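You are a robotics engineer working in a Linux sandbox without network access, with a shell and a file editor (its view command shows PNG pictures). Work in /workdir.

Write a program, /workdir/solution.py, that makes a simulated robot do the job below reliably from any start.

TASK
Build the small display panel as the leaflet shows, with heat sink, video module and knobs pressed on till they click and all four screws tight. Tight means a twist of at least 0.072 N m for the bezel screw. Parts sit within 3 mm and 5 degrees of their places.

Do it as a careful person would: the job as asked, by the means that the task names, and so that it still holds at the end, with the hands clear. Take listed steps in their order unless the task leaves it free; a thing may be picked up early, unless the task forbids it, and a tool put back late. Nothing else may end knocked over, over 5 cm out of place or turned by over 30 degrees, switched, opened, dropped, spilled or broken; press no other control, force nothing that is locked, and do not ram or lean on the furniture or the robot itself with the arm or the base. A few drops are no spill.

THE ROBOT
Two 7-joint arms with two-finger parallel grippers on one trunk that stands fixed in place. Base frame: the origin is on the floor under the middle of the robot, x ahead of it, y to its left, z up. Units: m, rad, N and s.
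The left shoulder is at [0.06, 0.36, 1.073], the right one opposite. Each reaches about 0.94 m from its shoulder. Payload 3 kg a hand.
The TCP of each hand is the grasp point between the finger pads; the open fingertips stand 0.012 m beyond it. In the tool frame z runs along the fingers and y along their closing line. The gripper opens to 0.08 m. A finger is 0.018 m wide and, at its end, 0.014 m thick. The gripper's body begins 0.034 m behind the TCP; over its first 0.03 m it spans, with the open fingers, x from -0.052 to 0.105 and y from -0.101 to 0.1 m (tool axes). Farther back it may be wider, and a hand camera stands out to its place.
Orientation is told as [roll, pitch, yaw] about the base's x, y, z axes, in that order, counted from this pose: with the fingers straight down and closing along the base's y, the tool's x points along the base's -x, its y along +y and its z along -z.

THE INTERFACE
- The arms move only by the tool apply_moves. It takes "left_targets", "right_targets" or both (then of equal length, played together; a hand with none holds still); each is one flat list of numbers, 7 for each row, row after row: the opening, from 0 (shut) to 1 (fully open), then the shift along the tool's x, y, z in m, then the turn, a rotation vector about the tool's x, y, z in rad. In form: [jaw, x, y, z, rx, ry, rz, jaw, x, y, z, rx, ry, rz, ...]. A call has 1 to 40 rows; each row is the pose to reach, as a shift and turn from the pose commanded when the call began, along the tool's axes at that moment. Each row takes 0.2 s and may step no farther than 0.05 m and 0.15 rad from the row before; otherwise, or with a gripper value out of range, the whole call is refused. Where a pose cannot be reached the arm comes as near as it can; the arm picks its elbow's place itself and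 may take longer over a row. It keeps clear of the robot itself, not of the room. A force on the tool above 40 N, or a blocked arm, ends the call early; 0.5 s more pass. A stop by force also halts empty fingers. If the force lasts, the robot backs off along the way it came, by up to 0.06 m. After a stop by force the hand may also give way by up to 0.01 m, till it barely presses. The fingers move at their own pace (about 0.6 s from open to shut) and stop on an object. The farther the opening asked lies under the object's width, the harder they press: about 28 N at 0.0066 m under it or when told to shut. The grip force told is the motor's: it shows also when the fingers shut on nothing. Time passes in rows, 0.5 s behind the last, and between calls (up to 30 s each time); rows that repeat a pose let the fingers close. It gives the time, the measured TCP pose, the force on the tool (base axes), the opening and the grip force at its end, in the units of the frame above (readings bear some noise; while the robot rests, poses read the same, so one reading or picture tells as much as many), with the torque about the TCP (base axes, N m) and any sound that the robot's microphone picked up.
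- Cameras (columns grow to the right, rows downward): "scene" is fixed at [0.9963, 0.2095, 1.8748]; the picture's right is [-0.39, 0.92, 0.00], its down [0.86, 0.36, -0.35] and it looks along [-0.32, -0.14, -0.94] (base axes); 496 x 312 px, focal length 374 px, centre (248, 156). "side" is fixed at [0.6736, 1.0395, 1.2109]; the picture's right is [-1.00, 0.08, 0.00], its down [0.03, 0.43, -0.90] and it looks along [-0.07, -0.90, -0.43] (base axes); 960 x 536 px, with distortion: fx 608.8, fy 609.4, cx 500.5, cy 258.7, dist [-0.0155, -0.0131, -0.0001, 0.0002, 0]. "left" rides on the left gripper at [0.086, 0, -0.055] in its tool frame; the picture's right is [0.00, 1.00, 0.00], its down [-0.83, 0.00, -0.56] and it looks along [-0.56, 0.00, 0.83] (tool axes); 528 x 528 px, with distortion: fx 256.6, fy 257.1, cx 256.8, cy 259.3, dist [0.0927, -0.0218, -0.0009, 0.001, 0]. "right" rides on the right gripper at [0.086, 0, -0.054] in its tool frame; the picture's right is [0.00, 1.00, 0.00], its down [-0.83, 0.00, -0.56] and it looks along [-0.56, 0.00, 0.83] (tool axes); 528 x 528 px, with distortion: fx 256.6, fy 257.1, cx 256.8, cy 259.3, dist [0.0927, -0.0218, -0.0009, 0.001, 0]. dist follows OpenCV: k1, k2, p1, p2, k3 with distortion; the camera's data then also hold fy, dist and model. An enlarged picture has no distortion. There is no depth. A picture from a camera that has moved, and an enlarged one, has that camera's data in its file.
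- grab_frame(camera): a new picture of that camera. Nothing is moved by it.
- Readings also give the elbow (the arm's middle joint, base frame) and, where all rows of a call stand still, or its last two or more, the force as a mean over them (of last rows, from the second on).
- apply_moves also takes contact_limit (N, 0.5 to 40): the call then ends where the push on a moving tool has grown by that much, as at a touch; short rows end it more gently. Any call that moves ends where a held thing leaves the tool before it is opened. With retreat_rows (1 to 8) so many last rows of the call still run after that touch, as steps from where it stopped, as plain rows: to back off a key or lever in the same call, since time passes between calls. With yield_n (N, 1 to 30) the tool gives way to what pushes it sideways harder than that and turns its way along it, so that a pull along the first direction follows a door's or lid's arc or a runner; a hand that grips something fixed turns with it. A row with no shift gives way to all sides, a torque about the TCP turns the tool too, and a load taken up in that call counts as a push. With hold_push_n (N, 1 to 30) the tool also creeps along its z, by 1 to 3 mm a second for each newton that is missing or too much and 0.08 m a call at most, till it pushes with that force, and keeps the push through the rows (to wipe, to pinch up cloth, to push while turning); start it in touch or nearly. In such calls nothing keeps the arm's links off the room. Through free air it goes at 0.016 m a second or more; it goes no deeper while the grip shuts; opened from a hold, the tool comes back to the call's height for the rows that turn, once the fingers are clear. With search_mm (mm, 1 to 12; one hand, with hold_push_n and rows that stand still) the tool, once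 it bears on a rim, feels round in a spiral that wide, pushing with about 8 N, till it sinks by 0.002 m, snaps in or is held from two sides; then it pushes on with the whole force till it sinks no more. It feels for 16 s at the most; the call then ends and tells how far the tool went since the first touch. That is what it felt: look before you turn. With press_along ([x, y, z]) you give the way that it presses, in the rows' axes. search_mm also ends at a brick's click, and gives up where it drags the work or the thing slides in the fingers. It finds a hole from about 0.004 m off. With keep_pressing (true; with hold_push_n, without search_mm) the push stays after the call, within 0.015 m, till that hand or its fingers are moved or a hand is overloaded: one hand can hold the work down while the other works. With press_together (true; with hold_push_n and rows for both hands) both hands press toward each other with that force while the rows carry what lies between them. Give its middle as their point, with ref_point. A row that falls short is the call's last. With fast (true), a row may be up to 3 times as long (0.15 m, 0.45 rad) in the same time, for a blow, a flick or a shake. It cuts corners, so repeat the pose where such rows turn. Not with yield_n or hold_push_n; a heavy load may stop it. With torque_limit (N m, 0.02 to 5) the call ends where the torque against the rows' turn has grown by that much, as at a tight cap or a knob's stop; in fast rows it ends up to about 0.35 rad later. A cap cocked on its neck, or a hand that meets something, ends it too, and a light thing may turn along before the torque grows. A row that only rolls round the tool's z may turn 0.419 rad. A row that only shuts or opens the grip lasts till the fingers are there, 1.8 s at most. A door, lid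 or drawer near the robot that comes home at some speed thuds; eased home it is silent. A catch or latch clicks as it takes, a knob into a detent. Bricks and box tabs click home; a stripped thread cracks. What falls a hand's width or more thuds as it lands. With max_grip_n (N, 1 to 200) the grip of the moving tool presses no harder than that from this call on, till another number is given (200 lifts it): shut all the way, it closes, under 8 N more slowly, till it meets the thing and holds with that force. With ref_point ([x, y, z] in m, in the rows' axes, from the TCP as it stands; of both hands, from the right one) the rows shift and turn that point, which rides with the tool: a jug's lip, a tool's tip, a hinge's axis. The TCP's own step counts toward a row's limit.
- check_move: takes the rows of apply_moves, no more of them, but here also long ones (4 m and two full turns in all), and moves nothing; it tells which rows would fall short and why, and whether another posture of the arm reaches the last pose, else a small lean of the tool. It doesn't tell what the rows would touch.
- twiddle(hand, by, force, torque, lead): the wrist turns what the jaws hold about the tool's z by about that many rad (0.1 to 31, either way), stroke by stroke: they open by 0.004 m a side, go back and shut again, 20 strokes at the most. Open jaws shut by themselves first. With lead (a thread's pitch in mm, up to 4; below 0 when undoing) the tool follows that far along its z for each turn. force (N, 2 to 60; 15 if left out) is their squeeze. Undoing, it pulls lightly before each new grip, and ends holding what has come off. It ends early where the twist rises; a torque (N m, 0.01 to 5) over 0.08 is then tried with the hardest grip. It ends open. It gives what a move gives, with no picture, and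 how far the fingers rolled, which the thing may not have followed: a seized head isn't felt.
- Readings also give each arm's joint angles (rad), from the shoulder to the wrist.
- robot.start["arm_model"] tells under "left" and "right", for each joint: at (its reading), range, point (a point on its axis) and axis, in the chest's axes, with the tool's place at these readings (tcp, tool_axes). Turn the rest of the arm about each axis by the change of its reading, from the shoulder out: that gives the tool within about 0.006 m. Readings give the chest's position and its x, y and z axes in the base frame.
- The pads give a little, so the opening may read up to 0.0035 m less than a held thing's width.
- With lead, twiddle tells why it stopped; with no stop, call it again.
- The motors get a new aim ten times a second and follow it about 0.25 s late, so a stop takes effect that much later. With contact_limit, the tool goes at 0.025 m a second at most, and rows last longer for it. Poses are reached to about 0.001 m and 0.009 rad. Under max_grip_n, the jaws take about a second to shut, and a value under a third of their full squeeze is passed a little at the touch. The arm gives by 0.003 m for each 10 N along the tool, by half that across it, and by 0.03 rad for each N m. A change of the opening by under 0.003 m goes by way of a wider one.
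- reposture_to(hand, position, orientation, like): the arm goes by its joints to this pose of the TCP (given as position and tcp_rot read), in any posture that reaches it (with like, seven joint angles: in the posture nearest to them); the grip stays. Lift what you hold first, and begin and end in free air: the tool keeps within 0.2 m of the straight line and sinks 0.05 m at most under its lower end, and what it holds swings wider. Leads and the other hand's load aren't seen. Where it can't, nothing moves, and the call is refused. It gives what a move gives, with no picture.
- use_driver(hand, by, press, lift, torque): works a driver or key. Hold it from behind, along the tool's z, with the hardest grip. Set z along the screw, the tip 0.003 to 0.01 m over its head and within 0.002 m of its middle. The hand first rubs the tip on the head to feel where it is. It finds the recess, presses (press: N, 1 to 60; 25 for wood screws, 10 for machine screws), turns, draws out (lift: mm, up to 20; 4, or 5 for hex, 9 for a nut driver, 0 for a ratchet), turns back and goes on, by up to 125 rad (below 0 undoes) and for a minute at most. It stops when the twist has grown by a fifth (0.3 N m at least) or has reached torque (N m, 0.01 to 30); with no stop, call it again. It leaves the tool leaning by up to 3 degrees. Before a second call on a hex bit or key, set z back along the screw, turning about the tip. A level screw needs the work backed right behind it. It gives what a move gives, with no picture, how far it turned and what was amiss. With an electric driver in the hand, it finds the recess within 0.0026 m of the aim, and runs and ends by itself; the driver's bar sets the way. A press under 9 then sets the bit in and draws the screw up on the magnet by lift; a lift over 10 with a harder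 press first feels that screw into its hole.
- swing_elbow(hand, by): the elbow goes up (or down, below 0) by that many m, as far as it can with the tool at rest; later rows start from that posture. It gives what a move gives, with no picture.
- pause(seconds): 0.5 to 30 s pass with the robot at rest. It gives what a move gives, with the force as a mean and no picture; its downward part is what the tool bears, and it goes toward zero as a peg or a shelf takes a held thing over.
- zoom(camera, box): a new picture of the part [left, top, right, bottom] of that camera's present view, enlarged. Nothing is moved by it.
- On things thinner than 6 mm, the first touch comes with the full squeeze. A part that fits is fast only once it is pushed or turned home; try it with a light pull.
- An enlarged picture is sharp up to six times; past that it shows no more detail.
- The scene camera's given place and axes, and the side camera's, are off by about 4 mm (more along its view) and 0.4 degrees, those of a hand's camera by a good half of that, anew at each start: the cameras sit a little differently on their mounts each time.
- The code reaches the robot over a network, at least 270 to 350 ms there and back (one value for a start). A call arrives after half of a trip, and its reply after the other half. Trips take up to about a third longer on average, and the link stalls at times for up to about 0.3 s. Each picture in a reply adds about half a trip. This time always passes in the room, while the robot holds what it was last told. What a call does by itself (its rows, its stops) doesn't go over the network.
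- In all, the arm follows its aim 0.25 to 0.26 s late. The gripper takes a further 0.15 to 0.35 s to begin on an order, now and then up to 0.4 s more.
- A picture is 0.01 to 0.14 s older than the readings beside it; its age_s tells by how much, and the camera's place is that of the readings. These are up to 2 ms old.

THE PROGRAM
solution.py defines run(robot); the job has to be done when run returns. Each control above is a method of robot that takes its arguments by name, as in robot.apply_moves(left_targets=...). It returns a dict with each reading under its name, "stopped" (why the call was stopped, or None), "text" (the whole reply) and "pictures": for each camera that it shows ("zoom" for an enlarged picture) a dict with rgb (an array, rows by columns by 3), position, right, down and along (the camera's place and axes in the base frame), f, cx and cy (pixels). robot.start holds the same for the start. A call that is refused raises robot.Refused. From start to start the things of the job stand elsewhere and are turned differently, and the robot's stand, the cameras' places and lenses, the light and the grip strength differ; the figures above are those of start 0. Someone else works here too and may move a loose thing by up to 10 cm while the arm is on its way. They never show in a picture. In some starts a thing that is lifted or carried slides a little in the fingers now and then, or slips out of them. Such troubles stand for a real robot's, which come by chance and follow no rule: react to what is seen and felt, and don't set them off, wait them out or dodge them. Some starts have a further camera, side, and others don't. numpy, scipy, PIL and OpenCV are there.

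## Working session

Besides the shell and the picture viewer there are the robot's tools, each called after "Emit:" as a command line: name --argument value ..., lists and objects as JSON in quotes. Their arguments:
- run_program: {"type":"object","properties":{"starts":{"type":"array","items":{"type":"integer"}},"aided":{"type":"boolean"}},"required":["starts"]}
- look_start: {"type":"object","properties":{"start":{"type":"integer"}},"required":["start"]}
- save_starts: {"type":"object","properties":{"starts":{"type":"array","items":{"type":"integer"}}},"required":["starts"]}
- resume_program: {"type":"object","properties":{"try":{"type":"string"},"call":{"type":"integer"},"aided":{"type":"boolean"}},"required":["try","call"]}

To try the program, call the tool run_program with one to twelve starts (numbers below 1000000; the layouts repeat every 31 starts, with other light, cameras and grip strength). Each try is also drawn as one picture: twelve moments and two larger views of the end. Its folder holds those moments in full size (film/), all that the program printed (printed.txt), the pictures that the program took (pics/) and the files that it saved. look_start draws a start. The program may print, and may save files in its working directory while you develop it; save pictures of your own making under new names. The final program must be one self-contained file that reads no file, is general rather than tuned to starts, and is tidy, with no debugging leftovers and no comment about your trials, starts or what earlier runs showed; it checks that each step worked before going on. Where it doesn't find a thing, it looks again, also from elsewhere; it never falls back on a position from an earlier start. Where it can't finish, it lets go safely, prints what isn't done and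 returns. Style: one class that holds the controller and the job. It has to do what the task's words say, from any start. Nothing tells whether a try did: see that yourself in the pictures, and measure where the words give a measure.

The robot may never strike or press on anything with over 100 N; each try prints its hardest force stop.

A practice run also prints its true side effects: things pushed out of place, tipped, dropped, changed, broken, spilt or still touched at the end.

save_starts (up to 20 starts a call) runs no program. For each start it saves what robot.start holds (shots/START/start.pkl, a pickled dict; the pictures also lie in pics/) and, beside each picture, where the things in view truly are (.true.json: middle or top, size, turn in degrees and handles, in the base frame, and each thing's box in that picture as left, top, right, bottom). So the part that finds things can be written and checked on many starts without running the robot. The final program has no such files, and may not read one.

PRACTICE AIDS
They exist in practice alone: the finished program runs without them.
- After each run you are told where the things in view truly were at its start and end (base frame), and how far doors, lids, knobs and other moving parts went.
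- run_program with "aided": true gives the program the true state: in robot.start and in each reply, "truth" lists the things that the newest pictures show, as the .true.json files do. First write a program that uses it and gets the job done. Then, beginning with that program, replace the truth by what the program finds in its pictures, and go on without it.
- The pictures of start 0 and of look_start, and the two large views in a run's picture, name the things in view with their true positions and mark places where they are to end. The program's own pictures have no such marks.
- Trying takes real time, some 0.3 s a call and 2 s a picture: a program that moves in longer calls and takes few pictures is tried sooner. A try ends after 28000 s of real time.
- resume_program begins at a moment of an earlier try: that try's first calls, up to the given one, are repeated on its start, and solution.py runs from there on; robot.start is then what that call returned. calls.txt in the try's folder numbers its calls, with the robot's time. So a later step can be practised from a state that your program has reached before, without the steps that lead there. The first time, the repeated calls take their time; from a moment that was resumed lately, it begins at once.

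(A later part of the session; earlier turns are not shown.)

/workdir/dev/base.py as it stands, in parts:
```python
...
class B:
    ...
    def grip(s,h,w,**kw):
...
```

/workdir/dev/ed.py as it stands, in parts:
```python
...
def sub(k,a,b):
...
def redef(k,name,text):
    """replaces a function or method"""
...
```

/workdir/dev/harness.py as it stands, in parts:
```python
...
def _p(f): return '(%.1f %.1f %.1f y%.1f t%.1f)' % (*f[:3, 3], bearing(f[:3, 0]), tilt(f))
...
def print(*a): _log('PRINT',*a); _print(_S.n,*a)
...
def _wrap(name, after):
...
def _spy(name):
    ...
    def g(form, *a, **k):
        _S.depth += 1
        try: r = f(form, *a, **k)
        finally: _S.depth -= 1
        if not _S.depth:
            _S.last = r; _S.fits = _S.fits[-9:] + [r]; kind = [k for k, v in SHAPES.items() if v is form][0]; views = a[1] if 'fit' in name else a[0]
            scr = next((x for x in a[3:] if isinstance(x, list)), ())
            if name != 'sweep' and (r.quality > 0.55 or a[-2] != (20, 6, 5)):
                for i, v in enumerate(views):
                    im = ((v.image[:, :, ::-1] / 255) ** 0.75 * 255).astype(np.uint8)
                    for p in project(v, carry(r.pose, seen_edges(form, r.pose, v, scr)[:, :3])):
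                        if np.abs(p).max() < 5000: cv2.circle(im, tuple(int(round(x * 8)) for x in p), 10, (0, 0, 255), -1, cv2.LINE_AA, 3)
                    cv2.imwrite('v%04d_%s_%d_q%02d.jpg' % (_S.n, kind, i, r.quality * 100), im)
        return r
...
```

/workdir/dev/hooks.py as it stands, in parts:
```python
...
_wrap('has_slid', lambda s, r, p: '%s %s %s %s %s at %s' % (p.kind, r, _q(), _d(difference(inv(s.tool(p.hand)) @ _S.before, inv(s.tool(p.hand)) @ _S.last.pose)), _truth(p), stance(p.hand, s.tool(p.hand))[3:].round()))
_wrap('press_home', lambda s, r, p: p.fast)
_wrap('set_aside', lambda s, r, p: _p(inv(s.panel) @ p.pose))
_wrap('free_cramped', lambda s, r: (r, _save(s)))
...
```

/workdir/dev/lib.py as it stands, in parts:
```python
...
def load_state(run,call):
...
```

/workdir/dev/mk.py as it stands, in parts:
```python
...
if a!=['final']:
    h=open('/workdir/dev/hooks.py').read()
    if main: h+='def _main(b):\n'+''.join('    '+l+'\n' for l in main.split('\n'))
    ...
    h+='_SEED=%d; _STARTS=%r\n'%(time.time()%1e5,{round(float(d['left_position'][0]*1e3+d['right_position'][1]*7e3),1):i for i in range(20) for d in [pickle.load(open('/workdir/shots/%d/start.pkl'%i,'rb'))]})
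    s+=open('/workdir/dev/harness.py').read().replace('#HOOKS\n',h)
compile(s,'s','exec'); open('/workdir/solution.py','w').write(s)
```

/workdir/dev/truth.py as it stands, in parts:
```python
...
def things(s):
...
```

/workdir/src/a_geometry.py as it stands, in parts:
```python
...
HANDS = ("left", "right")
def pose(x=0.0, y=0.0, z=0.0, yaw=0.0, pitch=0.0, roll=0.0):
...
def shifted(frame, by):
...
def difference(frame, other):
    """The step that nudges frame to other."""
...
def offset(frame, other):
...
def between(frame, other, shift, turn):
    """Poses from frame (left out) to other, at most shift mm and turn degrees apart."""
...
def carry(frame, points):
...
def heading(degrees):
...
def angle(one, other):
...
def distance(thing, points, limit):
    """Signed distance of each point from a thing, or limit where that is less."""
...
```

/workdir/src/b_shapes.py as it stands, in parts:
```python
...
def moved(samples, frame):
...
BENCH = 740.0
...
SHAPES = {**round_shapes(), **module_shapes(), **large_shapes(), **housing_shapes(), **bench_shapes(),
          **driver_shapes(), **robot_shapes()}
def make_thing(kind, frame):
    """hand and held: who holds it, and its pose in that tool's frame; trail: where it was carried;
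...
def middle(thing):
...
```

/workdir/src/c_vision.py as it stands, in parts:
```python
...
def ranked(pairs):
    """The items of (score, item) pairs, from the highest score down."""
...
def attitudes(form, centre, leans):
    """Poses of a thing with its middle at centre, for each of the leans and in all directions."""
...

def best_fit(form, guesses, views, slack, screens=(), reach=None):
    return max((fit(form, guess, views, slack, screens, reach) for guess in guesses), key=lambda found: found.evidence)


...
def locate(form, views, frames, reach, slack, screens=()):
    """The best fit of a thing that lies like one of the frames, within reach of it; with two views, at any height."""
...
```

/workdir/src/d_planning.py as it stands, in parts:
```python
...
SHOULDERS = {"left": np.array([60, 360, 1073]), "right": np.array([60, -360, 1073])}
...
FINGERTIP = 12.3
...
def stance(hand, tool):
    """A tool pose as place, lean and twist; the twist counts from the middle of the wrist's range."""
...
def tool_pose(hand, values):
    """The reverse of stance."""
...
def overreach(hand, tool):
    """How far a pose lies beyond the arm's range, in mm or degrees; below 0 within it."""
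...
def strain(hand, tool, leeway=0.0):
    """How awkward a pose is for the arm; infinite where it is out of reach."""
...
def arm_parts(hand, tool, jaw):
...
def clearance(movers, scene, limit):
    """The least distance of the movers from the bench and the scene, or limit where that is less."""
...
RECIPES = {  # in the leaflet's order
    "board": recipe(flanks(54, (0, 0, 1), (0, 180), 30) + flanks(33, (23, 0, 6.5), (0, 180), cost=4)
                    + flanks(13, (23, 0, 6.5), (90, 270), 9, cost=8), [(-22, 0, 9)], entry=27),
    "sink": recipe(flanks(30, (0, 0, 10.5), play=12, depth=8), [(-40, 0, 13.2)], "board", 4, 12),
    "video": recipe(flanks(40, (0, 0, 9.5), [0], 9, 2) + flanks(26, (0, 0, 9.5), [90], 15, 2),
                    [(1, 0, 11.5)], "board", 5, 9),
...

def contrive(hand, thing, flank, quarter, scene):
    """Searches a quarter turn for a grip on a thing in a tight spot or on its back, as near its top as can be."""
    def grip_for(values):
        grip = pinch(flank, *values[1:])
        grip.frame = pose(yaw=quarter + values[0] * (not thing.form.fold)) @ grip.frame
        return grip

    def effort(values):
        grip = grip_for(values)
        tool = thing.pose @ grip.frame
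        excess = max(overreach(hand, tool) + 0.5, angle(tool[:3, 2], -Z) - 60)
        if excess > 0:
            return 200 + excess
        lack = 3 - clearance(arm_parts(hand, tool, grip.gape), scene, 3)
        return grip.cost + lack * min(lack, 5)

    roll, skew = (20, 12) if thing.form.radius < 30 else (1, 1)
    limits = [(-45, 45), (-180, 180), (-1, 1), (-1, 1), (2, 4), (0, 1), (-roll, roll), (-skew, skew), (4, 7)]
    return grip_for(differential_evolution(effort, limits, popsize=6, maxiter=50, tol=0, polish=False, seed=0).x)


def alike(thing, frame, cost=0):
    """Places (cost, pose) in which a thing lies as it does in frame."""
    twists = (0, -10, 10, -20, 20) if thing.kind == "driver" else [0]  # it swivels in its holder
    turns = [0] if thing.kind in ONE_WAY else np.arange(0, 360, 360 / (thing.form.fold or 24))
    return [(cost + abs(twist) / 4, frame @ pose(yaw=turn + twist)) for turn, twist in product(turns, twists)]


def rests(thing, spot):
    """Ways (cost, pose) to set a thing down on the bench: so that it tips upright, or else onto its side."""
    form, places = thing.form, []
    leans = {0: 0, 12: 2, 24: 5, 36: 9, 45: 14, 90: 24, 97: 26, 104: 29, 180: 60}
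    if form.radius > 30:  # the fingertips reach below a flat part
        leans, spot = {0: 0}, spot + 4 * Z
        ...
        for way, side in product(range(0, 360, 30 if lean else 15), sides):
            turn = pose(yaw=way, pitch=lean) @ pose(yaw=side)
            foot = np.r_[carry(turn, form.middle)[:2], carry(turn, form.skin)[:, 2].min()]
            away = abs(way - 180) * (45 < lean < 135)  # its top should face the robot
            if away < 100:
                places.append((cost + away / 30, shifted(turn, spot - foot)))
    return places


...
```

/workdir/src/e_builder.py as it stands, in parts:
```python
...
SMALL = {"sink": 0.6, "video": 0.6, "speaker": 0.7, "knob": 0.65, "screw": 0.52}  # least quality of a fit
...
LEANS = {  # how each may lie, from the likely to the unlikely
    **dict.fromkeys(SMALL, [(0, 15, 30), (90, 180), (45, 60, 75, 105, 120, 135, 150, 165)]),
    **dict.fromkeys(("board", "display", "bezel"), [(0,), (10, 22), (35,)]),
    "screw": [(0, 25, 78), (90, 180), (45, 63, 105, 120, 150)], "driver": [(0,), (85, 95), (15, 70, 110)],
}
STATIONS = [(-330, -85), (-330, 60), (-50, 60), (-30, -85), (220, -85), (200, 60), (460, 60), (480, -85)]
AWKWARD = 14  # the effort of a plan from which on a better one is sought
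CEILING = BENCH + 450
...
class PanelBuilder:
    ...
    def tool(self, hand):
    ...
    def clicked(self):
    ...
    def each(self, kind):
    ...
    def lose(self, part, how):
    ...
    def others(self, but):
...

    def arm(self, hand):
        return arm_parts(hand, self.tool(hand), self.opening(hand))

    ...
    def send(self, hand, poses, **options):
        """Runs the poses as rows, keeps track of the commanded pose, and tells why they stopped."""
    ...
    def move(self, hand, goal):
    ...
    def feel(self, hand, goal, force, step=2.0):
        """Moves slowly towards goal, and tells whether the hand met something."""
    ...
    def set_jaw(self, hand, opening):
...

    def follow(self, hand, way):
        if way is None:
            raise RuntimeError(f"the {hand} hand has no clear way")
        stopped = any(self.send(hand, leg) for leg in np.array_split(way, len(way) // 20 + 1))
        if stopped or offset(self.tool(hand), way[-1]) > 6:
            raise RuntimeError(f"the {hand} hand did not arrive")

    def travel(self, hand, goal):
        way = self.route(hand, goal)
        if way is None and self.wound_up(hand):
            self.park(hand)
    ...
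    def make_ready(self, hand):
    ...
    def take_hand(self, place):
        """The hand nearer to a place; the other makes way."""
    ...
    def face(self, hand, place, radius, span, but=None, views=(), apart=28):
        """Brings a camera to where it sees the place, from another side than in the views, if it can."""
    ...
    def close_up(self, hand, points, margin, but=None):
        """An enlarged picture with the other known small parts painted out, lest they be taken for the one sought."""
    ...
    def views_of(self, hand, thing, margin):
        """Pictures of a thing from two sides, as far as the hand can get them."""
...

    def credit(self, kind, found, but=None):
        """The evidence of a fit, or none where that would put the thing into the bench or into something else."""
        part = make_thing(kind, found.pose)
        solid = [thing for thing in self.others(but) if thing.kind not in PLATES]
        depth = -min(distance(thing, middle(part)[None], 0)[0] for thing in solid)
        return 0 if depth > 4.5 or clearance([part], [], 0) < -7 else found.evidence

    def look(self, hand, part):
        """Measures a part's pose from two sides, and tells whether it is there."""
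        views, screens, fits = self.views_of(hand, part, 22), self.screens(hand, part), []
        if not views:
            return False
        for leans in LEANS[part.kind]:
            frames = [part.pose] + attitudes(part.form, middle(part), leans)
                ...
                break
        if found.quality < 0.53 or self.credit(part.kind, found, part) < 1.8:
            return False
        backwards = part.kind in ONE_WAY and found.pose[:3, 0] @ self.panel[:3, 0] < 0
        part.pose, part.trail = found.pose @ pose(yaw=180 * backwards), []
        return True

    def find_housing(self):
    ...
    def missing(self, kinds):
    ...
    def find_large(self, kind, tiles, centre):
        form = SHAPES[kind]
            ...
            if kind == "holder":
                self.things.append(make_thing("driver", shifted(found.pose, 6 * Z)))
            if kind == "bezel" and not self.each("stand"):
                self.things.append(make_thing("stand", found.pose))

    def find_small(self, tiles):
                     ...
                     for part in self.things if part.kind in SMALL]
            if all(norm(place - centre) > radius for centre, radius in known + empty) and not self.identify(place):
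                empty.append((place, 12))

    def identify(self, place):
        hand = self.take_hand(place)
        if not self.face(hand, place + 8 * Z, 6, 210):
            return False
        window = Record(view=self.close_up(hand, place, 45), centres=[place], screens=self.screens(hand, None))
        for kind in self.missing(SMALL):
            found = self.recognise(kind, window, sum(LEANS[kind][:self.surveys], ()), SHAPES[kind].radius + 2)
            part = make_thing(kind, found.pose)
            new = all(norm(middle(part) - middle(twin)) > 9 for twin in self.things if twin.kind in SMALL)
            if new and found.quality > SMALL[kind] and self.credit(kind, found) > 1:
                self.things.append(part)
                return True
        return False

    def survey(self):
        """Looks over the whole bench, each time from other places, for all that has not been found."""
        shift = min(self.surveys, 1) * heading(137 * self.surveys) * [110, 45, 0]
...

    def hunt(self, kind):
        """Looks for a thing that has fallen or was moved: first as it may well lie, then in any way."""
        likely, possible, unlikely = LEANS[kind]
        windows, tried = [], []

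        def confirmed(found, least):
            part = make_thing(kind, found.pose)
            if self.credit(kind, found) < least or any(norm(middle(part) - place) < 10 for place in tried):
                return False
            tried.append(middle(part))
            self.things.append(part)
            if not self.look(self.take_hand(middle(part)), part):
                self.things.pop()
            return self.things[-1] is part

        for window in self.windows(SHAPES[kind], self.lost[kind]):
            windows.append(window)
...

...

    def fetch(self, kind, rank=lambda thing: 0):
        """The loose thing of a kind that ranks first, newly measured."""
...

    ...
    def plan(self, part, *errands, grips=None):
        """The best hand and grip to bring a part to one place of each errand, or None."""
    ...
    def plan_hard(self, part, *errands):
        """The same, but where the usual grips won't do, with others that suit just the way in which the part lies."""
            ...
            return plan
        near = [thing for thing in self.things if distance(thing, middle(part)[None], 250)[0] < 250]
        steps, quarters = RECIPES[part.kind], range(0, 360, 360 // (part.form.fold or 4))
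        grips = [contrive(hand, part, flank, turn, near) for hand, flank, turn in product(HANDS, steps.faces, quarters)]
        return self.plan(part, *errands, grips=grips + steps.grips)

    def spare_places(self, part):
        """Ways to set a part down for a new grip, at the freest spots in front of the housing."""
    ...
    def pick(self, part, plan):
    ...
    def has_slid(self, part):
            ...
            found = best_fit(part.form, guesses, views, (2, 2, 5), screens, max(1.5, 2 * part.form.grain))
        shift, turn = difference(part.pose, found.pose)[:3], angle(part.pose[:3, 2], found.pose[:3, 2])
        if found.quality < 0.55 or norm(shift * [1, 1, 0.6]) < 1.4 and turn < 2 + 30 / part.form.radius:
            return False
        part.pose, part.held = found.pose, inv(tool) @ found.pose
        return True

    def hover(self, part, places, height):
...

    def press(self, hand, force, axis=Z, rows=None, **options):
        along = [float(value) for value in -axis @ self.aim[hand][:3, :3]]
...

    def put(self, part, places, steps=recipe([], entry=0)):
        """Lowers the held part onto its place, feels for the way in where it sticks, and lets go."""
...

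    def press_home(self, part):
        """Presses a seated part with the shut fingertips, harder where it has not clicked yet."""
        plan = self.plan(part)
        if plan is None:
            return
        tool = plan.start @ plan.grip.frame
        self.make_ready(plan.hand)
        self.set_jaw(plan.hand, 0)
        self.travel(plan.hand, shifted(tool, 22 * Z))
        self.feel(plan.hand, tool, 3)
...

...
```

```bash
cd /workdir/dev; python3 - <<'EOF'
from ed import *
sub('c','''def best_fit(form''','''def resting(form, frame, spot):
    """The frame shifted so that the thing rests on a spot."""
    return shifted(frame, spot - np.r_[carry(frame, form.middle)[:2], carry(frame, form.skin)[:, 2].min()])


def best_fit(form''')
sub('d','''            turn = pose(yaw=way, pitch=lean) @ pose(yaw=side)
            foot = np.r_[carry(turn, form.middle)[:2], carry(turn, form.skin)[:, 2].min()]
''','')
sub('d','''shifted(turn, spot - foot)))''','''resting(form, pose(yaw=way, pitch=lean) @ pose(yaw=side), spot)))''')
redef('e','follow','''
    def follow(self, hand, way):
        if way is None:
            raise RuntimeError(f"the {hand} hand has no clear way")
        stopped = any(self.send(hand, leg) for leg in np.array_split(way, len(way) // 20 + 1))
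        if not stopped and 6 < offset(self.tool(hand), way[-1]) < 30:
            self.move(hand, way[-1])
        if stopped or offset(self.tool(hand), way[-1]) > 6:
            raise RuntimeError(f"the {hand} hand did not arrive")
''')
redef('e','credit','''
    def credit(self, kind, found, but=None):
        """The evidence of a fit, or none where that would put the thing into something else or into mid-air."""
        part, scene = make_thing(kind, found.pose), self.others(but)
        depth = -min(distance(thing, middle(part)[None], 0)[0] for thing in scene)
        sunk = depth > min(part.form.radius / 5, 4.5) or clearance([part], [], 0) < -7
        return 0 if sunk or clearance([part], scene, 21) > 20 else found.evidence
''')
sub('e','''and tells whether it is there."""
        views, screens, fits = self.views_of(hand, part, 22), self.screens(hand, part), []
        if not views:
            return False
''','''and returns the evidence for it: 0 if it is not there."""
        views, screens, fits = self.views_of(hand, part, 22), self.screens(hand, part), []
        if not views:
            return 0
''')
sub('e','''part) < 1.8:
            return False
''','''part) < 1.8:
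            return 0
''')
sub('e','''pose(yaw=180 * backwards), []
        return True
''','''pose(yaw=180 * backwards), []
        return found.evidence
''')
redef('e','identify','''
    def identify(self, place):
        hand = self.take_hand(place)
        if not self.face(hand, place + 8 * Z, 6, 210):
            return False
        view, screens = self.close_up(hand, place, 45), self.screens(hand, None)
        for kind, patch in product(self.missing(SMALL), self.patches(place, 20)):
            window = Record(view=view, screens=screens, spot=np.r_[place[:2], patch[2]], reach=SHAPES[kind].radius + 4)
            found = self.recognise(kind, window, sum(LEANS[kind][:self.surveys], ()))
            part = make_thing(kind, found.pose)
            new = all(norm(middle(part) - middle(twin)) > 9 for twin in self.things if twin.kind in SMALL)
            if new and found.quality > SMALL[kind] and self.credit(kind, found) > 1.5:
                self.things.append(part)
                return True
        return False
''')
redef('e','windows','''
    def patches(self, place, reach):
        """A spot on each broad surface that lies within reach of a place."""
        spread = np.linspace(-reach, reach, 7)
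        points = np.stack(np.meshgrid(place[0] + spread, place[1] + spread, BENCH + np.arange(0, 72, 1.5)), -1)
        filled = np.any([distance(thing, points, 1) < 0.7 for thing in self.things if thing.kind in SURFACES], 0)
        tops = (filled * points[..., 2]).max(2).clip(BENCH)
        return [np.r_[np.median(points[tops == top, 0, :2], 0), top] for top in np.unique(tops)[::-1]
                if (tops == top).sum() > 5]

    def windows(self, form, trail):
        """Pictures of patches of the bench and of what stands on it, ever farther from a trail."""
        pitch = min(4 * form.radius, 70)
        grid = [np.median(trail, 0)[:2] + pitch * np.array(by) for by in product(range(-8, 9), repeat=2)]
        offs = [norm(trail[:, :2] - place, axis=1) for place in grid]
        for place in ranked((-off.min() - off.mean(), place) for off, place in zip(offs, grid) if off.min() < 140):
            for patch in self.patches(place, pitch / 2):
                hand, spot, reach = self.take_hand(patch), np.r_[place, patch[2]], 0.6 * pitch
                if self.face(hand, patch + 8 * Z, 0, 120 + 3 * min(form.radius, 50)):
                    view = self.close_up(hand, spot + 8 * Z, reach + form.radius + 5)
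                    yield Record(view=view, screens=self.screens(hand, None), spot=spot, reach=reach)

    def recognise(self, kind, window, leans):
        form = SHAPES[kind]
        frames = [resting(form, frame, window.spot) for frame in attitudes(form, window.spot, leans)]
        return locate(form, [window.view], frames, window.reach, (20, form.radius / 5, 5), window.screens)

    def suspects(self, kind, trail):
        """Poses in which a lost thing may be: first as it may well lie, then in any way."""
        likely, possible, unlikely = LEANS[kind]
        windows = []
        if kind == "driver":
            yield self.driver_home
        for window in self.windows(SHAPES[kind], trail):
            windows.append(window)
            if self.credit(kind, found := self.recognise(kind, window, likely + possible)) > 1.8:
                yield found.pose
        fits = [self.recognise(kind, window, likely + possible + unlikely) for window in windows]
        yield from ranked((self.credit(kind, found), found.pose) for found in fits)[:16]
''')
s=open('/workdir/src/e_builder.py').read()
i=s.index('    def hunt('); j=s.index('    def fetch(')
s=s[:i]+'''    def hunt(self, kind):
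        """Looks for a thing that has fallen or was moved. A doubtful find counts only if there is no better one."""
        finds = []
        for frame in self.suspects(kind, self.lost[kind]):
            part = make_thing(kind, frame)
            if all(norm(middle(part) - middle(tried)) > 8 for _, tried in finds):
                finds.append((self.look(self.take_hand(middle(part)), part), part))
                if finds[-1][0] > SURE:
                    break
        else:
            self.survey()
        if self.missing([kind]):
            self.things += ranked(find for find in finds if find[0])[:1]
        del self.lost[kind]

'''+s[j:]
open('/workdir/src/e_builder.py','w').write(s)
sub('e','''AWKWARD = 14''','''SURFACES = ("tray", "rest", "stand", "holder", "nest", "housing", "board", "display", "bezel")
SURE = 3.5  # evidence that no look-alike reaches
AWKWARD = 14''')
sub('e','''                self.things.append(make_thing("driver", shifted(found.pose, 6 * Z)))
''','''                self.driver_home = shifted(found.pose, 6 * Z)
                self.things.append(make_thing("driver", self.driver_home))
''')
sub('e','''        shift, turn = difference(part.pose, found.pose)[:3], angle(part.pose[:3, 2], found.pose[:3, 2])
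        if found.quality < 0.55 or norm(shift * [1, 1, 0.6]) < 1.4 and turn < 2 + 30 / part.form.radius:
            return False
        part.pose, part.held = found.pose, inv(tool) @ found.pose
        return True
''','''        shift = carry(found.pose, part.form.middle) - middle(part)
        turned = angle(part.pose[:3, 2], found.pose[:3, 2]) > 100 / part.form.radius
        if found.quality < 0.65 or norm(shift * [1, 1, 0.6]) < 1.4 and not turned:
            return False
        part.pose = found.pose if turned or part.kind not in SMALL else shifted(part.pose, shift)
        part.held = inv(tool) @ part.pose
        return True
''')
EOF
grep -h "has_slid" ../runs/03[3-6]*/log.txt | awk '{print $4, $6}' | sort | awk '{if (c[$1]++<8) printf "%s%s ", (c[$1]==1? "\n"$1" ":""), $2}'; grep -h "has_slid driver" ../runs/036*/log.txt | head -12 | cut -c10-130; grep -h "has_slid" ../runs/03[136]*/log.txt | grep -v driver | grep -E "tilt ([6-9]|[1-9][0-9])" | cut -c10-140 | head -20
```

```text
bezel q0.70 q0.83 q0.86 q0.87 q0.88 q0.88 q0.88 q0.89 
board q0.91 q0.91 q0.92 q0.92 q0.92 q0.92 q0.92 q0.93 
display q0.80 q0.84 q0.88 q0.89 q0.90 q0.90 q0.91 q0.91 
driver q0.85 q0.85 q0.85 q0.87 q0.88 q0.89 q0.89 q0.89 
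knob q0.61 q0.69 q0.72 q0.73 q0.76 q0.78 q0.78 q0.79 
screw q0.57 q0.59 q0.60 q0.67 q0.68 q0.68 q0.68 q0.69 
sink q0.60 q0.61 q0.66 q0.69 q0.75 q0.75 q0.75 q0.76 
speaker q0.56 q0.58 q0.63 q0.68 q0.69 q0.70 q0.72 q0.75 
video q0.62 q0.64 q0.64 q0.65 q0.70 q0.76 q0.77 q0.78  has_slid driver False q0.97 e4.5 [-0.21 0.34 -0.59|-0.9 0.1 -0.6] T-err [  0.8  -0.1 -43.3] tilt 0 foot 903 at [ 29. -27
 has_slid driver True q0.97 e4.4 [0.75 0.04 -1.64|-0.5 0.5 -0.2] T-err [  0.4  -0.  -43.2] tilt 1 foot 902 at [ 28. -28. 
 has_slid driver False q0.97 e4.4 [0.41 0.29 -0.33|0.2 0.1 0.3] T-err [  1.2  -0.2 -42.5] tilt 0 foot 902 at [ 28. -29. -
 has_slid driver True q0.93 e4.1 [-3.52 0.45 3.27|0.7 -1.4 1.1] T-err [  2.2   1.5 -45. ] tilt 1 foot 906 at [ 35. -20. -
 has_slid driver True q0.85 e3.5 [-0.99 0.64 1.78|-0.6 -0.6 -0.6] T-err [  1.3   1.5 -45.1] tilt 1 foot 905 at [ 34. -19.
 has_slid driver True q0.94 e4.2 [0.59 -0.49 -1.45|0.1 0.5 -0.0] T-err [  1.    0.6 -45.2] tilt 2 foot 906 at [ 34. -19. 
 has_slid driver True q0.87 e3.6 [-0.71 0.33 1.30|-0.1 -0.5 -0.0] T-err [  1.8   1.2 -45.6] tilt 1 foot 905 at [ 34. -20.
 has_slid driver True q0.92 e4.1 [0.87 -0.04 -1.80|-0.3 0.6 -0.5] T-err [  1.1   1.1 -44.3] tilt 2 foot 907 at [ 34. -19.
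 has_slid driver False q0.94 e4.2 [0.05 -0.06 0.09|0.2 -0.0 0.2] T-err [  1.3   0.7 -44.5] tilt 1 foot 906 at [ 34. -20. 
 has_slid driver True q0.89 e3.8 [1.19 -0.64 -1.68|0.6 0.6 0.6] T-err [  1.   -0.7 -43.9] tilt 1 foot 904 at [ 23. -32. -
 has_slid driver True q0.97 e4.4 [1.37 -0.22 -2.72|-0.0 0.9 -0.1] T-err [ -0.3  -1.3 -43.5] tilt 1 foot 904 at [ 24. -31.
 has_slid driver False q0.96 e4.4 [0.14 -0.36 -0.14|0.2 0.0 0.2] T-err [  0.3  -1.  -43.4] tilt 0 foot 903 at [ 24. -32. 
 has_slid screw True q0.80 e2.7 [-2.20 -0.83 -1.99|-4.6 14.9 -0.5] T-err [-3.   0.8 -1.5] tilt 82 foot 751 at [   0.   -5. -109.] 
 has_slid screw True q0.83 e2.7 [-2.34 0.09 -1.69|1.9 14.7 0.1] T-err [-5.   0.9 -1.5] tilt 80 foot 752 at [   5.   -2. -110.] 
 has_slid screw False q0.78 e2.3 [-0.09 0.09 0.28|0.5 0.9 -0.2] T-err [-4.7 -2.  -0.4] tilt 65 foot 750 at [-17.   5. -87.] 
 has_slid screw True q0.73 e2.5 [-5.62 0.58 5.22|0.5 5.3 -0.5] T-err [ 3.9 -1.1 -6. ] tilt 64 foot 748 at [ 0. 16. 59.] 
 has_slid screw True q0.67 e1.9 [-1.00 0.80 2.04|1.6 5.1 -4.3] T-err [ 5.6 -0.7 -6.7] tilt 69 foot 755 at [-0. 11. 58.] 
 has_slid screw True q0.72 e2.2 [4.97 0.14 -2.33|2.3 10.6 0.4] T-err [ 2.3  0.4 -2.1] tilt 74 foot 756 at [ 1.  6. 54.] 
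 has_slid knob False q0.76 e1.7 [-1.29 0.14 0.91|-0.0 -2.0 0.3] T-err [-0.2 -2.6  1. ] tilt 95 foot 750 at [53. -4. -3.] 
 has_slid knob True q0.87 e2.4 [3.70 -0.46 -1.87|3.6 3.0 5.8] T-err [-0.6 -3.8 -1. ] tilt 15 foot 754 at [ 20.  -8. -11.] 
 has_slid knob False q0.89 e2.6 [1.01 0.03 -0.72|-4.4 0.2 -5.6] T-err [ 0.6 -3.1 -1.4] tilt 12 foot 754 at [25. -1. 11.] 
 has_slid screw True q0.72 e2.4 [-4.25 -0.10 2.48|0.3 -0.1 0.9] T-err [ 5.3 -0.  -4.6] tilt 75 foot 753 at [  0.   5. -91.] 
 has_slid screw True q0.68 e1.8 [1.20 -1.44 2.04|-0.7 11.8 3.8] T-err [ 4.8 -0.9 -5. ] tilt 75 foot 756 at [  0.   5. -91.] 
 has_slid screw True q0.68 e1.9 [0.67 2.02 0.54|-0.4 3.6 -8.4] T-err [ 5.4  0.1 -4.1] tilt 87 foot 756 at [ -0.  -7. -87.] 
 has_slid screw True q0.83 e4.5 [0.05 -1.36 -0.68|1.9 2.3 -32.3] T-err [-0.2  0.7 -0.7] tilt 7 foot 814 at [-9. -5.  1.] 
 has_slid knob True q0.72 e1.8 [0.42 -0.11 -5.04|4.0 -4.4 -1.8] T-err [ 0.  -1.8  0.2] tilt 7 foot 758 at [ 45. -25. -39.] 
 has_slid knob True q0.94 e2.8 [0.55 0.08 1.39|2.6 6.9 -1.2] T-err [-0.6 -0.9 -0.3] tilt 14 foot 754 at [ 36. -24. -43.] 
 has_slid knob False q0.97 e3.0 [0.20 -0.35 0.59|-4.6 1.3 5.8] T-err [-0.8 -0.6 -0.9] tilt 9 foot 754 at [ 39. -29. -46.] 
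 has_slid knob True q0.84 e2.1 [2.13 0.04 -1.04|-2.7 5.7 1.9] T-err [-1.  -2.5 -0.7] tilt 47 foot 751 at [ 24. -19. -10.] 
 has_slid knob True q0.81 e2.0 [1.25 -0.28 -0.73|-1.6 1.5 -2.3] T-err [ 4.  -1.4 -2.1] tilt 42 foot 755 at [24. 27. 81.] 
 has_slid knob False q0.81 e1.9 [0.91 0.40 0.16|-0.2 -0.8 2.9] T-err [4.4 0.3 1.8] tilt 85 foot 747 at [ -7.  -8. 113.] 
 has_slid speaker True q0.84 e2.8 [-2.06 0.07 0.78|1.3 -6.3 1.2] T-err [0.5 1.  0.5] tilt 10 foot 754 at [ 27. -10.  -9.] 
```

```bash
cd /workdir/dev; python3 - <<'EOF'
from ed import *
sub('e','''> 100 / part.form.radius
        if found.quality < 0.65 or''','''> 1.5 + 70 / part.form.radius
        if found.evidence < 3 or''')
sub('e','''                finds.append((self.look(self.take_hand(middle(part)), part), part))
''','''                self.things.append(part)
                finds.append((self.look(self.take_hand(middle(part)), part), self.things.pop()))
''')
sub('d','''def alike(thing''','''def stroke(hand, thing, scene):
    """Searches for a stroke of the shut fingertips over a thing that draws it into the open and into reach."""
    points, rings = carry(thing.pose, thing.form.skin), ((thing.form.radius + 12, 0), (60, 35), (100, 35))
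    top = points[points[:, 2] > points[:, 2].max() - 0.5]
    halo = middle(thing) + [out * heading(a) + up * Z for (out, up), a in product(rings, range(0, 360, 15))]

    def tools_for(values):
        side, share, x, y, way = values[3:]
        touch = (1 - share) * top.mean(0) + share * top[(top @ heading(side)).argmax()]
        start = tool_pose(hand, np.r_[touch, values[:3]]) @ pose(x, y, -FINGERTIP)
        return [shifted(start, length * heading(way)) for length in (0, 15, 40)]

    def effort(values):
        tools = tools_for(values)
        excess = max(overreach(hand, tool) for tool in tools) + 1
        if excess > 0:
            return 1000 + excess
        arms, shifts = [arm_parts(hand, tool, 0) for tool in tools], [difference(tools[0], tool)[:3] for tool in tools]
        drawn = [make_thing(thing.kind, shifted(thing.pose, shift + 3 * Z)) for shift in shifts[1:]]
        lack = (2 - clearance(sum(arms, []), scene, 2) - clearance(drawn, scene, 0)
                - clearance(arms[0][:2], [thing], 0))
        crowd = np.any([distance(other, halo + shifts[-1], 1) < 0 for other in scene], 0).sum()
        return 15 * lack + crowd + strain(hand, tools[-1]) + norm(tools[-1][:3, 3] - SHOULDERS[hand]) / 10 + values[4]

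    limits = [(-45, 45), (-45, 45), (-135, 135), (0, 360), (0, 0.7), (-9, 9), (-14, 14), (0, 360)]
    best = differential_evolution(effort, limits, popsize=6, maxiter=60, tol=0, polish=False, seed=0)
    return Record(hand=hand, effort=best.fun, tools=tools_for(best.x))


def alike(thing''')
redef('e','set_aside','''
    def drag(self, part):
        """Draws a part that no hand can grip a little way, with the fingertips on its top."""
        scene = self.near(part)
        best = min((stroke(hand, part, scene) for hand in HANDS), key=lambda each: each.effort)
        hand, (start, _, end) = best.hand, best.tools
        if any(overreach(hand, tool) > 0 or clearance(arm_parts(hand, tool, 0), scene, 0) < 0 for tool in best.tools):
            self.lose(part, "is where no hand can get at it")
        if not self.touch(hand, shifted(start, -5 * Z)):
            self.lose(part, "is not to be felt")
        end = shifted(self.aim[hand], difference(start, end)[:3])
        self.press(hand, 3, rows=[self.aim[hand]] * 3 + between(self.aim[hand], end, 3, 3))
        self.move(hand, shifted(self.aim[hand], 35 * Z))

    def set_aside(self, part):
        """Moves a part to a free spot, turning it upright or towards that."""
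        places = self.spare_places(part)
        if plan := self.plan_hard(part, places):
            self.pick(part, plan)
            self.put(part, places)
        else:
            self.drag(part)
''')
redef('e','press_home','''
    def press_home(self, part):
        """Presses a seated part with the shut fingertips, harder where it has not clicked yet."""
        if plan := self.plan(part):
            self.touch(plan.hand, plan.start @ plan.grip.frame)
            self.press(plan.hand, RECIPES[part.kind].push * (0.7 if part.fast else 2))
            part.fast |= self.clicked()
            self.move(plan.hand, shifted(self.aim[plan.hand], 35 * Z))
''')
sub('e','''    def press(self, hand, force''','''    def touch(self, hand, goal):
        """Lowers the shut fingers towards goal, and tells whether they met something."""
        self.make_ready(hand)
        self.set_jaw(hand, 0)
        self.travel(hand, shifted(goal, 22 * Z))
        return self.feel(hand, goal, 3)

    def press(self, hand, force''')
sub('e','''        near = [thing for thing in self.things if distance(thing, middle(part)[None], 250)[0] < 250]
        steps, quarters = RECIPES[part.kind], range(0, 360, 360 // (part.form.fold or 4))
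''','''        steps, near = RECIPES[part.kind], self.near(part) + [part]
        quarters = range(0, 360, 360 // (part.form.fold or 4))
''')
sub('e','''    def arm(self, hand):''','''    def near(self, part):
        return [thing for thing in self.others(part) if distance(thing, middle(part)[None], 250)[0] < 250]

    def arm(self, hand):''')
sub('/workdir/dev/hooks.py',"_wrap('press_home'","_wrap('drag', lambda s, r, p: _p(inv(s.panel) @ p.pose))\n_wrap('press_home'")
sub('/workdir/dev/harness.py',"(r.quality > 0.55 or a[-2] != (20, 6, 5))","(r.evidence > 1.8 or len(views) > 1 or name != 'locate')")
EOF
cat > t17.py <<'EOF'
from lib import *
import time
for run,call,kind in (('036_start47',137,'knob'),('035_start15',570,'screw'),('035_start2',112,'board')):
    b=load_state(run,call); p=max([t for t in b.each(kind) if not t.fitted],key=lambda t:t.pose[0,3])
    if kind=='knob': p.pose=pose(*p.pose[:2,3],740)
    for h in HANDS:
        t=time.time(); r=stroke(h,p,b.near(p)); print(run,h,round(r.effort,1),stance(h,r.tools[0]),difference(r.tools[0],r.tools[-1])[:2],[round(clearance(arm_parts(h,t,0),b.near(p),9),1) for t in r.tools],round(time.time()-t))
EOF
python3 t17.py
```

```text
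036_start47 left 162.3 [ 872.18   15.82  777.15  -20.72  -29.34 -101.91] [14.95 37.1 ] [np.float64(-1.9), np.float64(1.2), np.float64(4.4)] 9
036_start47 right 250.1 [859.18   3.   765.82   6.03 -35.03  27.57] [-24.86  31.33] [np.float64(-6.4), np.float64(-6.4), np.float64(-6.4)] 9
035_start15 left 89.2 [793.25  19.6  759.32  -2.57  -3.27  69.15] [ 9.7  38.81] [np.float64(2.1), np.float64(5.9), np.float64(5.9)] 22
035_start15 right 90.6 [797.58  13.5  763.14  15.17  -5.14  85.86] [  9.82 -38.78] [np.float64(2.2), np.float64(2.2), np.float64(2.3)] 24
035_start2 left 56.4 [561.81 265.17 775.06   0.06   0.88 -14.84] [-39.57   5.88] [np.float64(9.0), np.float64(9.0), np.float64(9.0)] 11
035_start2 right 81.9 [567.95 244.56 774.88   0.53   1.14  14.38] [-36.88 -15.48] [np.float64(9.0), np.float64(9.0), np.float64(9.0)] 7
```

```bash
cd /workdir/dev; cat > t18.py <<'EOF'
from lib import *
import lib,time
src=open('/workdir/src/d_planning.py').read(); src=src[src.index('def stroke'):src.index('def alike')]
b=load_state('036_start47',137); p=max(b.each('knob'),key=lambda t:t.pose[0,3]); p.pose=pose(*p.pose[:2,3],740)
V={'big':src.replace('popsize=6, maxiter=60','popsize=12, maxiter=100').replace('(0, 0.7)','(0, 0.85)').replace('15 * lack','40 * lack'),
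 'jaw':src.replace('popsize=6, maxiter=60','popsize=12, maxiter=100').replace('pose(x, y, -FINGERTIP)','pose(x, y + np.sign(y) * 20, -FINGERTIP)').replace('tool, 0)','tool, 40)').replace('15 * lack','40 * lack')}
for k,s in V.items():
    exec(s,vars(lib)); t=time.time(); h='left'; r=lib.stroke(h,p,b.near(p)); print(k,round(r.effort,1),stance(h,r.tools[0]),difference(r.tools[0],r.tools[-1])[:2],[round(clearance(arm_parts(h,t,40*(k=='jaw')),b.near(p),9),1) for t in r.tools],round(time.time()-t))
EOF
python3 t18.py
```

```text
big 101.6 [869.07  36.32 773.2   -0.46 -30.97  65.73] [-26.44 -30.01] [np.float64(3.2), np.float64(3.2), np.float64(3.2)] 50
jaw 95.7 [ 882.04   57.82  773.38   -5.49  -29.98 -125.94] [-0.27 40.  ] [np.float64(4.2), np.float64(4.1), np.float64(3.9)] 37
```

```bash
cd /workdir/dev; python3 - <<'EOF'
from ed import *
redef('d','stroke','''
def stroke(hand, thing, scene):
    """Searches for a stroke of a fingertip on a thing that draws it into the open and into reach."""
    points, rings = carry(thing.pose, thing.form.skin), ((thing.form.radius + 12, 0), (60, 35), (100, 35))
    top = points[points[:, 2] > points[:, 2].max() - 0.8]
    halo = middle(thing) + [out * heading(a) + up * Z for (out, up), a in product(rings, range(0, 360, 15))]

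    def stroke_for(values):
        side, share, x, y, jaw, way = values[3:]
        touch = (1 - share) * top.mean(0) + share * top[(top @ heading(side)).argmax()]
        start = tool_pose(hand, np.r_[touch, values[:3]]) @ pose(x, y + np.sign(y) * jaw / 2, -FINGERTIP)
        shifts = np.outer((0, 15, 40), heading(way))
        tools = [shifted(start, shift) for shift in shifts]
        if (excess := max(overreach(hand, tool) for tool in tools) + 1) > 0:
            return Record(effort=2000 + excess, room=-1)
        room = clearance([part for tool in tools for part in arm_parts(hand, tool, jaw)], scene, 2)
        drawn = [make_thing(thing.kind, shifted(thing.pose, shift + 3 * Z)) for shift in shifts[1:]]
        lack = 2 - room - clearance(drawn, scene, 0) - clearance(arm_parts(hand, start, jaw)[:2], [thing], 0)
        crowd = np.any([distance(other, halo + shifts[-1], 1) < 0 for other in scene], 0).sum()
        effort = 40 * lack + crowd + strain(hand, tools[-1]) + norm(touch + shifts[-1] - SHOULDERS[hand]) / 5 + share
        return Record(effort=effort, room=room, hand=hand, jaw=jaw, start=start, shift=shifts[-1])

    limits = [(-40, 40), (-40, 40), (-135, 135), (0, 360), (0, 0.7), (-9, 9), (-14, 14), (0, 70), (0, 360)]
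    return stroke_for(optimum(lambda values: stroke_for(values).effort, limits, 80))
''')
sub('d','''differential_evolution(effort, limits, popsize=6, maxiter=50, tol=0, polish=False, seed=0).x)''','''optimum(effort, limits, 50))''')
sub('d','''def contrive(''','''def optimum(effort, limits, rounds):
    return differential_evolution(effort, limits, popsize=rounds // 8, maxiter=rounds, tol=0, polish=False).x


def contrive(''')
redef('e','drag','''
    def drag(self, part):
        """Draws a part that no hand can grip a little way, with a fingertip on its top."""
        best = min((stroke(hand, part, self.near(part)) for hand in HANDS), key=lambda each: each.effort)
        if best.room < 0 or not self.touch(best.hand, shifted(best.start, -5 * Z), best.jaw):
            self.lose(part, "is not to be got at")
        hand, start = best.hand, self.aim[best.hand]
        self.press(hand, 3, rows=[start] * 3 + between(start, shifted(start, best.shift), 3, 3))
        self.move(hand, shifted(self.aim[hand], 35 * Z))
''')
redef('e','touch','''
    def touch(self, hand, goal, jaw=0):
        """Lowers the empty fingers towards goal, and tells whether they met something."""
        self.make_ready(hand)
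        self.set_jaw(hand, jaw)
        self.travel(hand, shifted(goal, 22 * Z))
        return self.feel(hand, goal, 3)
''')
EOF
sed -i 's/print(run,h,round.*/print(run,h,round(r.effort,1),r.room>-1 and (stance(h,r.start),r.shift,r.jaw,r.room),round(time.time()-t))/' t17.py; python3 t17.py; python3 mk.py 036_start47 137 -m 'b.persist(b.free_cramped, tries=5)'; cd /tmp/smoke && python3 /workdir/dev/smoke.py | tail -3
```

```text
036_start47 left 197.0 (array([863.61,  48.78, 772.12,   5.29, -27.33,  77.04]), array([-21.13, -33.96,  -0.  ]), np.float64(50.709759924792806), np.float64(2.0)) 29
036_start47 right 217.8 (array([856.94,  41.95, 790.09,  32.91, -29.95, -61.48]), array([ 15.94, -36.68,   0.  ]), np.float64(65.47289285842379), np.float64(2.0)) 17
035_start15 left 178.7 (array([791.97, -28.55, 777.25, -25.54,  -0.98,  67.75]), array([ 9.83, 38.77,  0.  ]), np.float64(58.75798136105489), np.float64(2.0)) 51
035_start15 right 177.9 (array([810.57,  39.78, 774.34,  14.21, -14.95,  88.1 ]), array([  8.81, -39.02,   0.  ]), np.float64(63.55851955033398), np.float64(2.0)) 49
035_start2 left 116.3 (array([556.71, 249.19, 775.19,   0.67,   1.34,  -8.  ]), array([-39.44,   6.69,   0.  ]), np.float64(16.449212133053866), np.float64(2.0)) 24
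035_start2 right 166.8 (array([558.29, 250.67, 774.78,   0.5 ,   0.1 ,   7.86]), array([-36.73, -15.85,  -0.  ]), np.float64(39.4937429325219), np.float64(2.0)) 22
Traceback (most recent call last):
  File "/workdir/dev/smoke.py", line 13, in <module>
    s._main=main; s.run(R())
                  ~~~~~^^^^^
  File "/workdir/solution.py", line 1790, in run
    b.reading = r.pause(seconds=0.5)
                ~~~~~~~^^^^^^^^^^^^^
  File "/workdir/solution.py", line 1666, in call
    r = getattr(s.r, name)(**kw); _S.n += 1
        ~~~~~~~^^^^^^^^^^^
AttributeError: 'R' object has no attribute 'pause'
```

Emit:
resume_program --try "036_start47" --call 137 --aided true

```text
start 47: the program ran to its end; ended at 641 s after 51 calls; force stops 0; side effects: none; picture: runs/037_start47/film.png
truly, at the start (base frame, m): main board middle [0.627, 0.288, 0.758], turned -91.0 degrees; round speaker middle [0.627, -0.488, 0.747], turned -152.0 degrees; display module middle [0.707, 0.286, 0.758], turned -91.0 degrees; panel bezel middle [0.825, 0.36, 0.762], turned -89.0 degrees; heat sink middle [0.549, -0.395, 0.746], turned 117.0 degrees; video module middle [0.568, -0.087, 0.747], turned 171.0 degrees; bezel screw middle [0.597, -0.043, 0.748], turned -154.0 degrees; bezel screw middle [0.551, -0.145, 0.748], turned -153.0 degrees; bezel screw middle [0.758, -0.537, 0.748], turned 158.0 degrees; bezel screw middle [0.647, -0.063, 0.748], turned -59.0 degrees; control knob middle [0.867, 0.068, 0.749], turned 147.0 degrees; control knob middle [0.638, -0.43, 0.76], turned -69.0 degrees; display rest middle [0.667, 0.287, 0.746], turned -91.0 degrees; small parts board middle [0.655, -0.34, 0.745], turned -90.0 degrees; panel housing middle [0.745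, -0.01, 0.784], turned -90.0 degrees; cross screwdriver middle [0.773, -0.388, 0.755], turned -86.0 degrees
truly, at the end (base frame, m): main board middle [0.627, 0.288, 0.758], turned -91.0 degrees; round speaker middle [0.627, -0.488, 0.747], turned -152.0 degrees; display module middle [0.707, 0.286, 0.758], turned -91.0 degrees; panel bezel middle [0.825, 0.36, 0.762], turned -89.0 degrees; heat sink middle [0.549, -0.395, 0.746], turned 117.0 degrees; video module middle [0.568, -0.087, 0.747], turned 171.0 degrees; bezel screw middle [0.597, -0.043, 0.748], turned -154.0 degrees; bezel screw middle [0.551, -0.145, 0.748], turned -153.0 degrees; bezel screw middle [0.758, -0.537, 0.748], turned 158.0 degrees; bezel screw middle [0.647, -0.063, 0.748], turned -59.0 degrees; control knob middle [0.903, -0.052, 0.749], turned 146.0 degrees; control knob middle [0.638, -0.43, 0.76], turned -69.0 degrees; panel housing middle [0.745, -0.01, 0.784], turned -90.0 degrees; leaflet middle [1.058, 0.096, 0.873], turned -75.0 degrees; way bar (green end pushed in: it drives in; red: o middle [0.909, -0.326, 0.848], slid to 0.005 (shut -0.005, open 0.005); electric cross screwdriver middle [0.913, -0.328, 0.899], turned -110.0 degrees
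truly, parts that move: way bar (green end pushed in: it drives in; red: o slides from -5 (shut) to 5 (open) mm: 5 at the start, 5 to 5 on the way, 5 at the end; electric cross screwdriver shaft turns from 0 (shut) to 360 (open) degrees: 0 at the start, 0 to 0 on the way, 0 at the end
156 Setback: the knob is not where it was
179 Setback: the knob is not where it was
188 Setback: the knob is not to be got at
188 END pictures 16 real 488 cpu 286
```

```bash
cd /workdir/dev; ./lg 037_start47 0 999 150 | grep -v plan
```

```text
 142  379 look knob left ok q0.88 e6.0 rel (-26.1 131.3 -15.1 y91.7 t0.3) T-err [ 0.2 -0.9 -1. ] tilt 0 foot 740 
 150  425    .mv right 3 z 793.8 F [0.3 0.6 0.3] w 63.7  r10 touch 
 151  428    .mv right 3 z 793.8 F [-1.   2.   3.1] w 63.9   
 152  434 drag (-26.1 131.3 -15.1 y91.7 t0.3) cpu 44
 152  434 set_aside (-26.1 131.3 -15.1 y91.7 t0.3) cpu 61
 152  434 free_cramped (False, 'saved 152') cpu 95
 156  469 look knob right NO q0.26 e0.0 rel (-26.1 131.3 -15.1 y91.7 t0.3) T-err [-12.8  32.1  -1. ] tilt 0 foot 740 
 156  469 !! free_cramped the knob is not where it was
 161  479 look knob right ok q0.91 e6.4 rel (6.1 144.0 -14.7 y76.3 t0.3) T-err [ 0.  -0.1 -0.6] tilt 0 foot 740 
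 161  479 hunt knob -> knob (889.0 -16.1 739.4 y-13.8 t0.3) 
 165  512 look knob right ok q0.90 e6.3 rel (6.1 144.0 -14.6 y73.3 t0.2) T-err [-0.1 -0.1 -0.6] tilt 0 foot 740 
 170  552    .mv right 3 z 777.9 F [ 0.8 -0.3  0.3] w 58.1  r11 touch 
 171  555    .mv right 3 z 777.6 F [-1.1  0.4  2.8] w 58.3   
 172  561 drag (6.1 144.0 -14.6 y73.3 t0.2) cpu 29
 172  561 set_aside (6.1 144.0 -14.6 y73.3 t0.2) cpu 39
 172  561 free_cramped (False, 'saved 172') cpu 69
 179  601 look knob right NO q0.18 e0.0 rel (6.1 144.0 -14.6 y73.3 t0.2) T-err [-14.1  35.9  -0.6] tilt 0 foot 740 
 179  601 !! free_cramped the knob is not where it was
 184  609 look knob right ok q0.91 e6.3 rel (42.0 157.8 -14.7 y90.9 t0.0) T-err [-0.3  0.  -0.7] tilt 0 foot 740 
 184  609 hunt knob -> knob (902.8 -52.0 739.3 y0.8 t0.0) 
 188  640 look knob right ok q0.92 e6.5 rel (41.9 158.0 -14.8 y96.6 t0.1) T-err [-0.1  0.1 -0.8] tilt 0 foot 740 
 188  640 !! drag the knob is not to be got at
 188  640 !! set_aside the knob is not to be got at
 188  640 !! free_cramped the knob is not to be got at
```

```bash
cd /workdir/dev; python3 - <<'EOF'
from ed import *
sub('d','''        effort = 40 * lack + crowd + strain(hand, tools[-1]) + norm(touch + shifts[-1] - SHOULDERS[hand]) / 5 + share
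''','''        far = min(norm(middle(drawn[-1]) - shoulder) for shoulder in SHOULDERS.values())
        effort = 40 * lack + crowd + far / 20 + max(far - 880, 0) ** 2 / 30 + strain(hand, start) + share
''')
sub('e','''best.shift), 3, 3))
''','''best.shift), 3, 3))
        part.pose = shifted(part.pose, best.shift)
''')
EOF
python3 mk.py 036_start47 137 -m 'b.persist(b.free_cramped, tries=5)'
```

```text
(no output)
```

Emit:
resume_program --try "036_start47" --call 137 --aided true

```text
start 47: the program ran to its end; ended at 916 s after 240 calls; force stops 0; side effects: dp housing tipped; dp housing on the floor; dp housing is still touched; picture: runs/038_start47/film.png
truly, at the start (base frame, m): main board middle [0.627, 0.288, 0.758], turned -91.0 degrees; round speaker middle [0.627, -0.488, 0.747], turned -152.0 degrees; display module middle [0.707, 0.286, 0.758], turned -91.0 degrees; panel bezel middle [0.825, 0.36, 0.762], turned -89.0 degrees; heat sink middle [0.549, -0.395, 0.746], turned 117.0 degrees; video module middle [0.568, -0.087, 0.747], turned 171.0 degrees; bezel screw middle [0.597, -0.043, 0.748], turned -154.0 degrees; bezel screw middle [0.551, -0.145, 0.748], turned -153.0 degrees; bezel screw middle [0.758, -0.537, 0.748], turned 158.0 degrees; bezel screw middle [0.647, -0.063, 0.748], turned -59.0 degrees; control knob middle [0.867, 0.068, 0.749], turned 147.0 degrees; control knob middle [0.638, -0.43, 0.76], turned -69.0 degrees; display rest middle [0.667, 0.287, 0.746], turned -91.0 degrees; small parts board middle [0.655, -0.34, 0.745], turned -90.0 degrees; panel housing middle [0.745, -0.01, 0.784], turned -90.0 degrees; cross screwdriver middle [0.773, -0.388, 0.755], turned -86.0 degrees
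truly, at the end (base frame, m): main board middle [0.627, 0.288, 0.758], turned -91.0 degrees; round speaker middle [0.627, -0.488, 0.747], turned -152.0 degrees; display module middle [0.707, 0.286, 0.758], turned -91.0 degrees; panel bezel middle [0.825, 0.36, 0.762], turned -89.0 degrees; heat sink middle [0.549, -0.395, 0.746], turned 117.0 degrees; video module middle [0.558, -0.157, 0.747], turned 152.0 degrees; bezel screw middle [0.597, -0.043, 0.748], turned -154.0 degrees; bezel screw middle [0.546, -0.294, 0.743], turned -172.0 degrees; bezel screw middle [0.758, -0.537, 0.748], turned 158.0 degrees; bezel screw middle [0.647, -0.063, 0.748], turned -59.0 degrees; control knob middle [0.181, 0.091, 0.06], turned 111.0 degrees; control knob middle [0.638, -0.43, 0.76], turned -69.0 degrees; display rest middle [0.667, 0.287, 0.746], turned -91.0 degrees; bezel rest middle [0.825, 0.36, 0.749], turned -89.0 degrees; small parts board middle [0.655, -0.34, 0.745], turned -90.0 degrees; cross screwdriver middle [0.773, -0.388, 0.755], turned -86.0 degrees
truly, parts that move: way bar (green end pushed in: it drives in; red: o slides from -5 (shut) to 5 (open) mm: 5 at the start, 5 to 5 on the way, 5 at the end; electric cross screwdriver shaft turns from 0 (shut) to 360 (open) degrees: 0 at the start, 0 to 0 on the way, 0 at the end
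164 Setback: the knob slipped out of the fingers
366 Setback: the left hand has no clear way
377 END pictures 88 real 909 cpu 357
```

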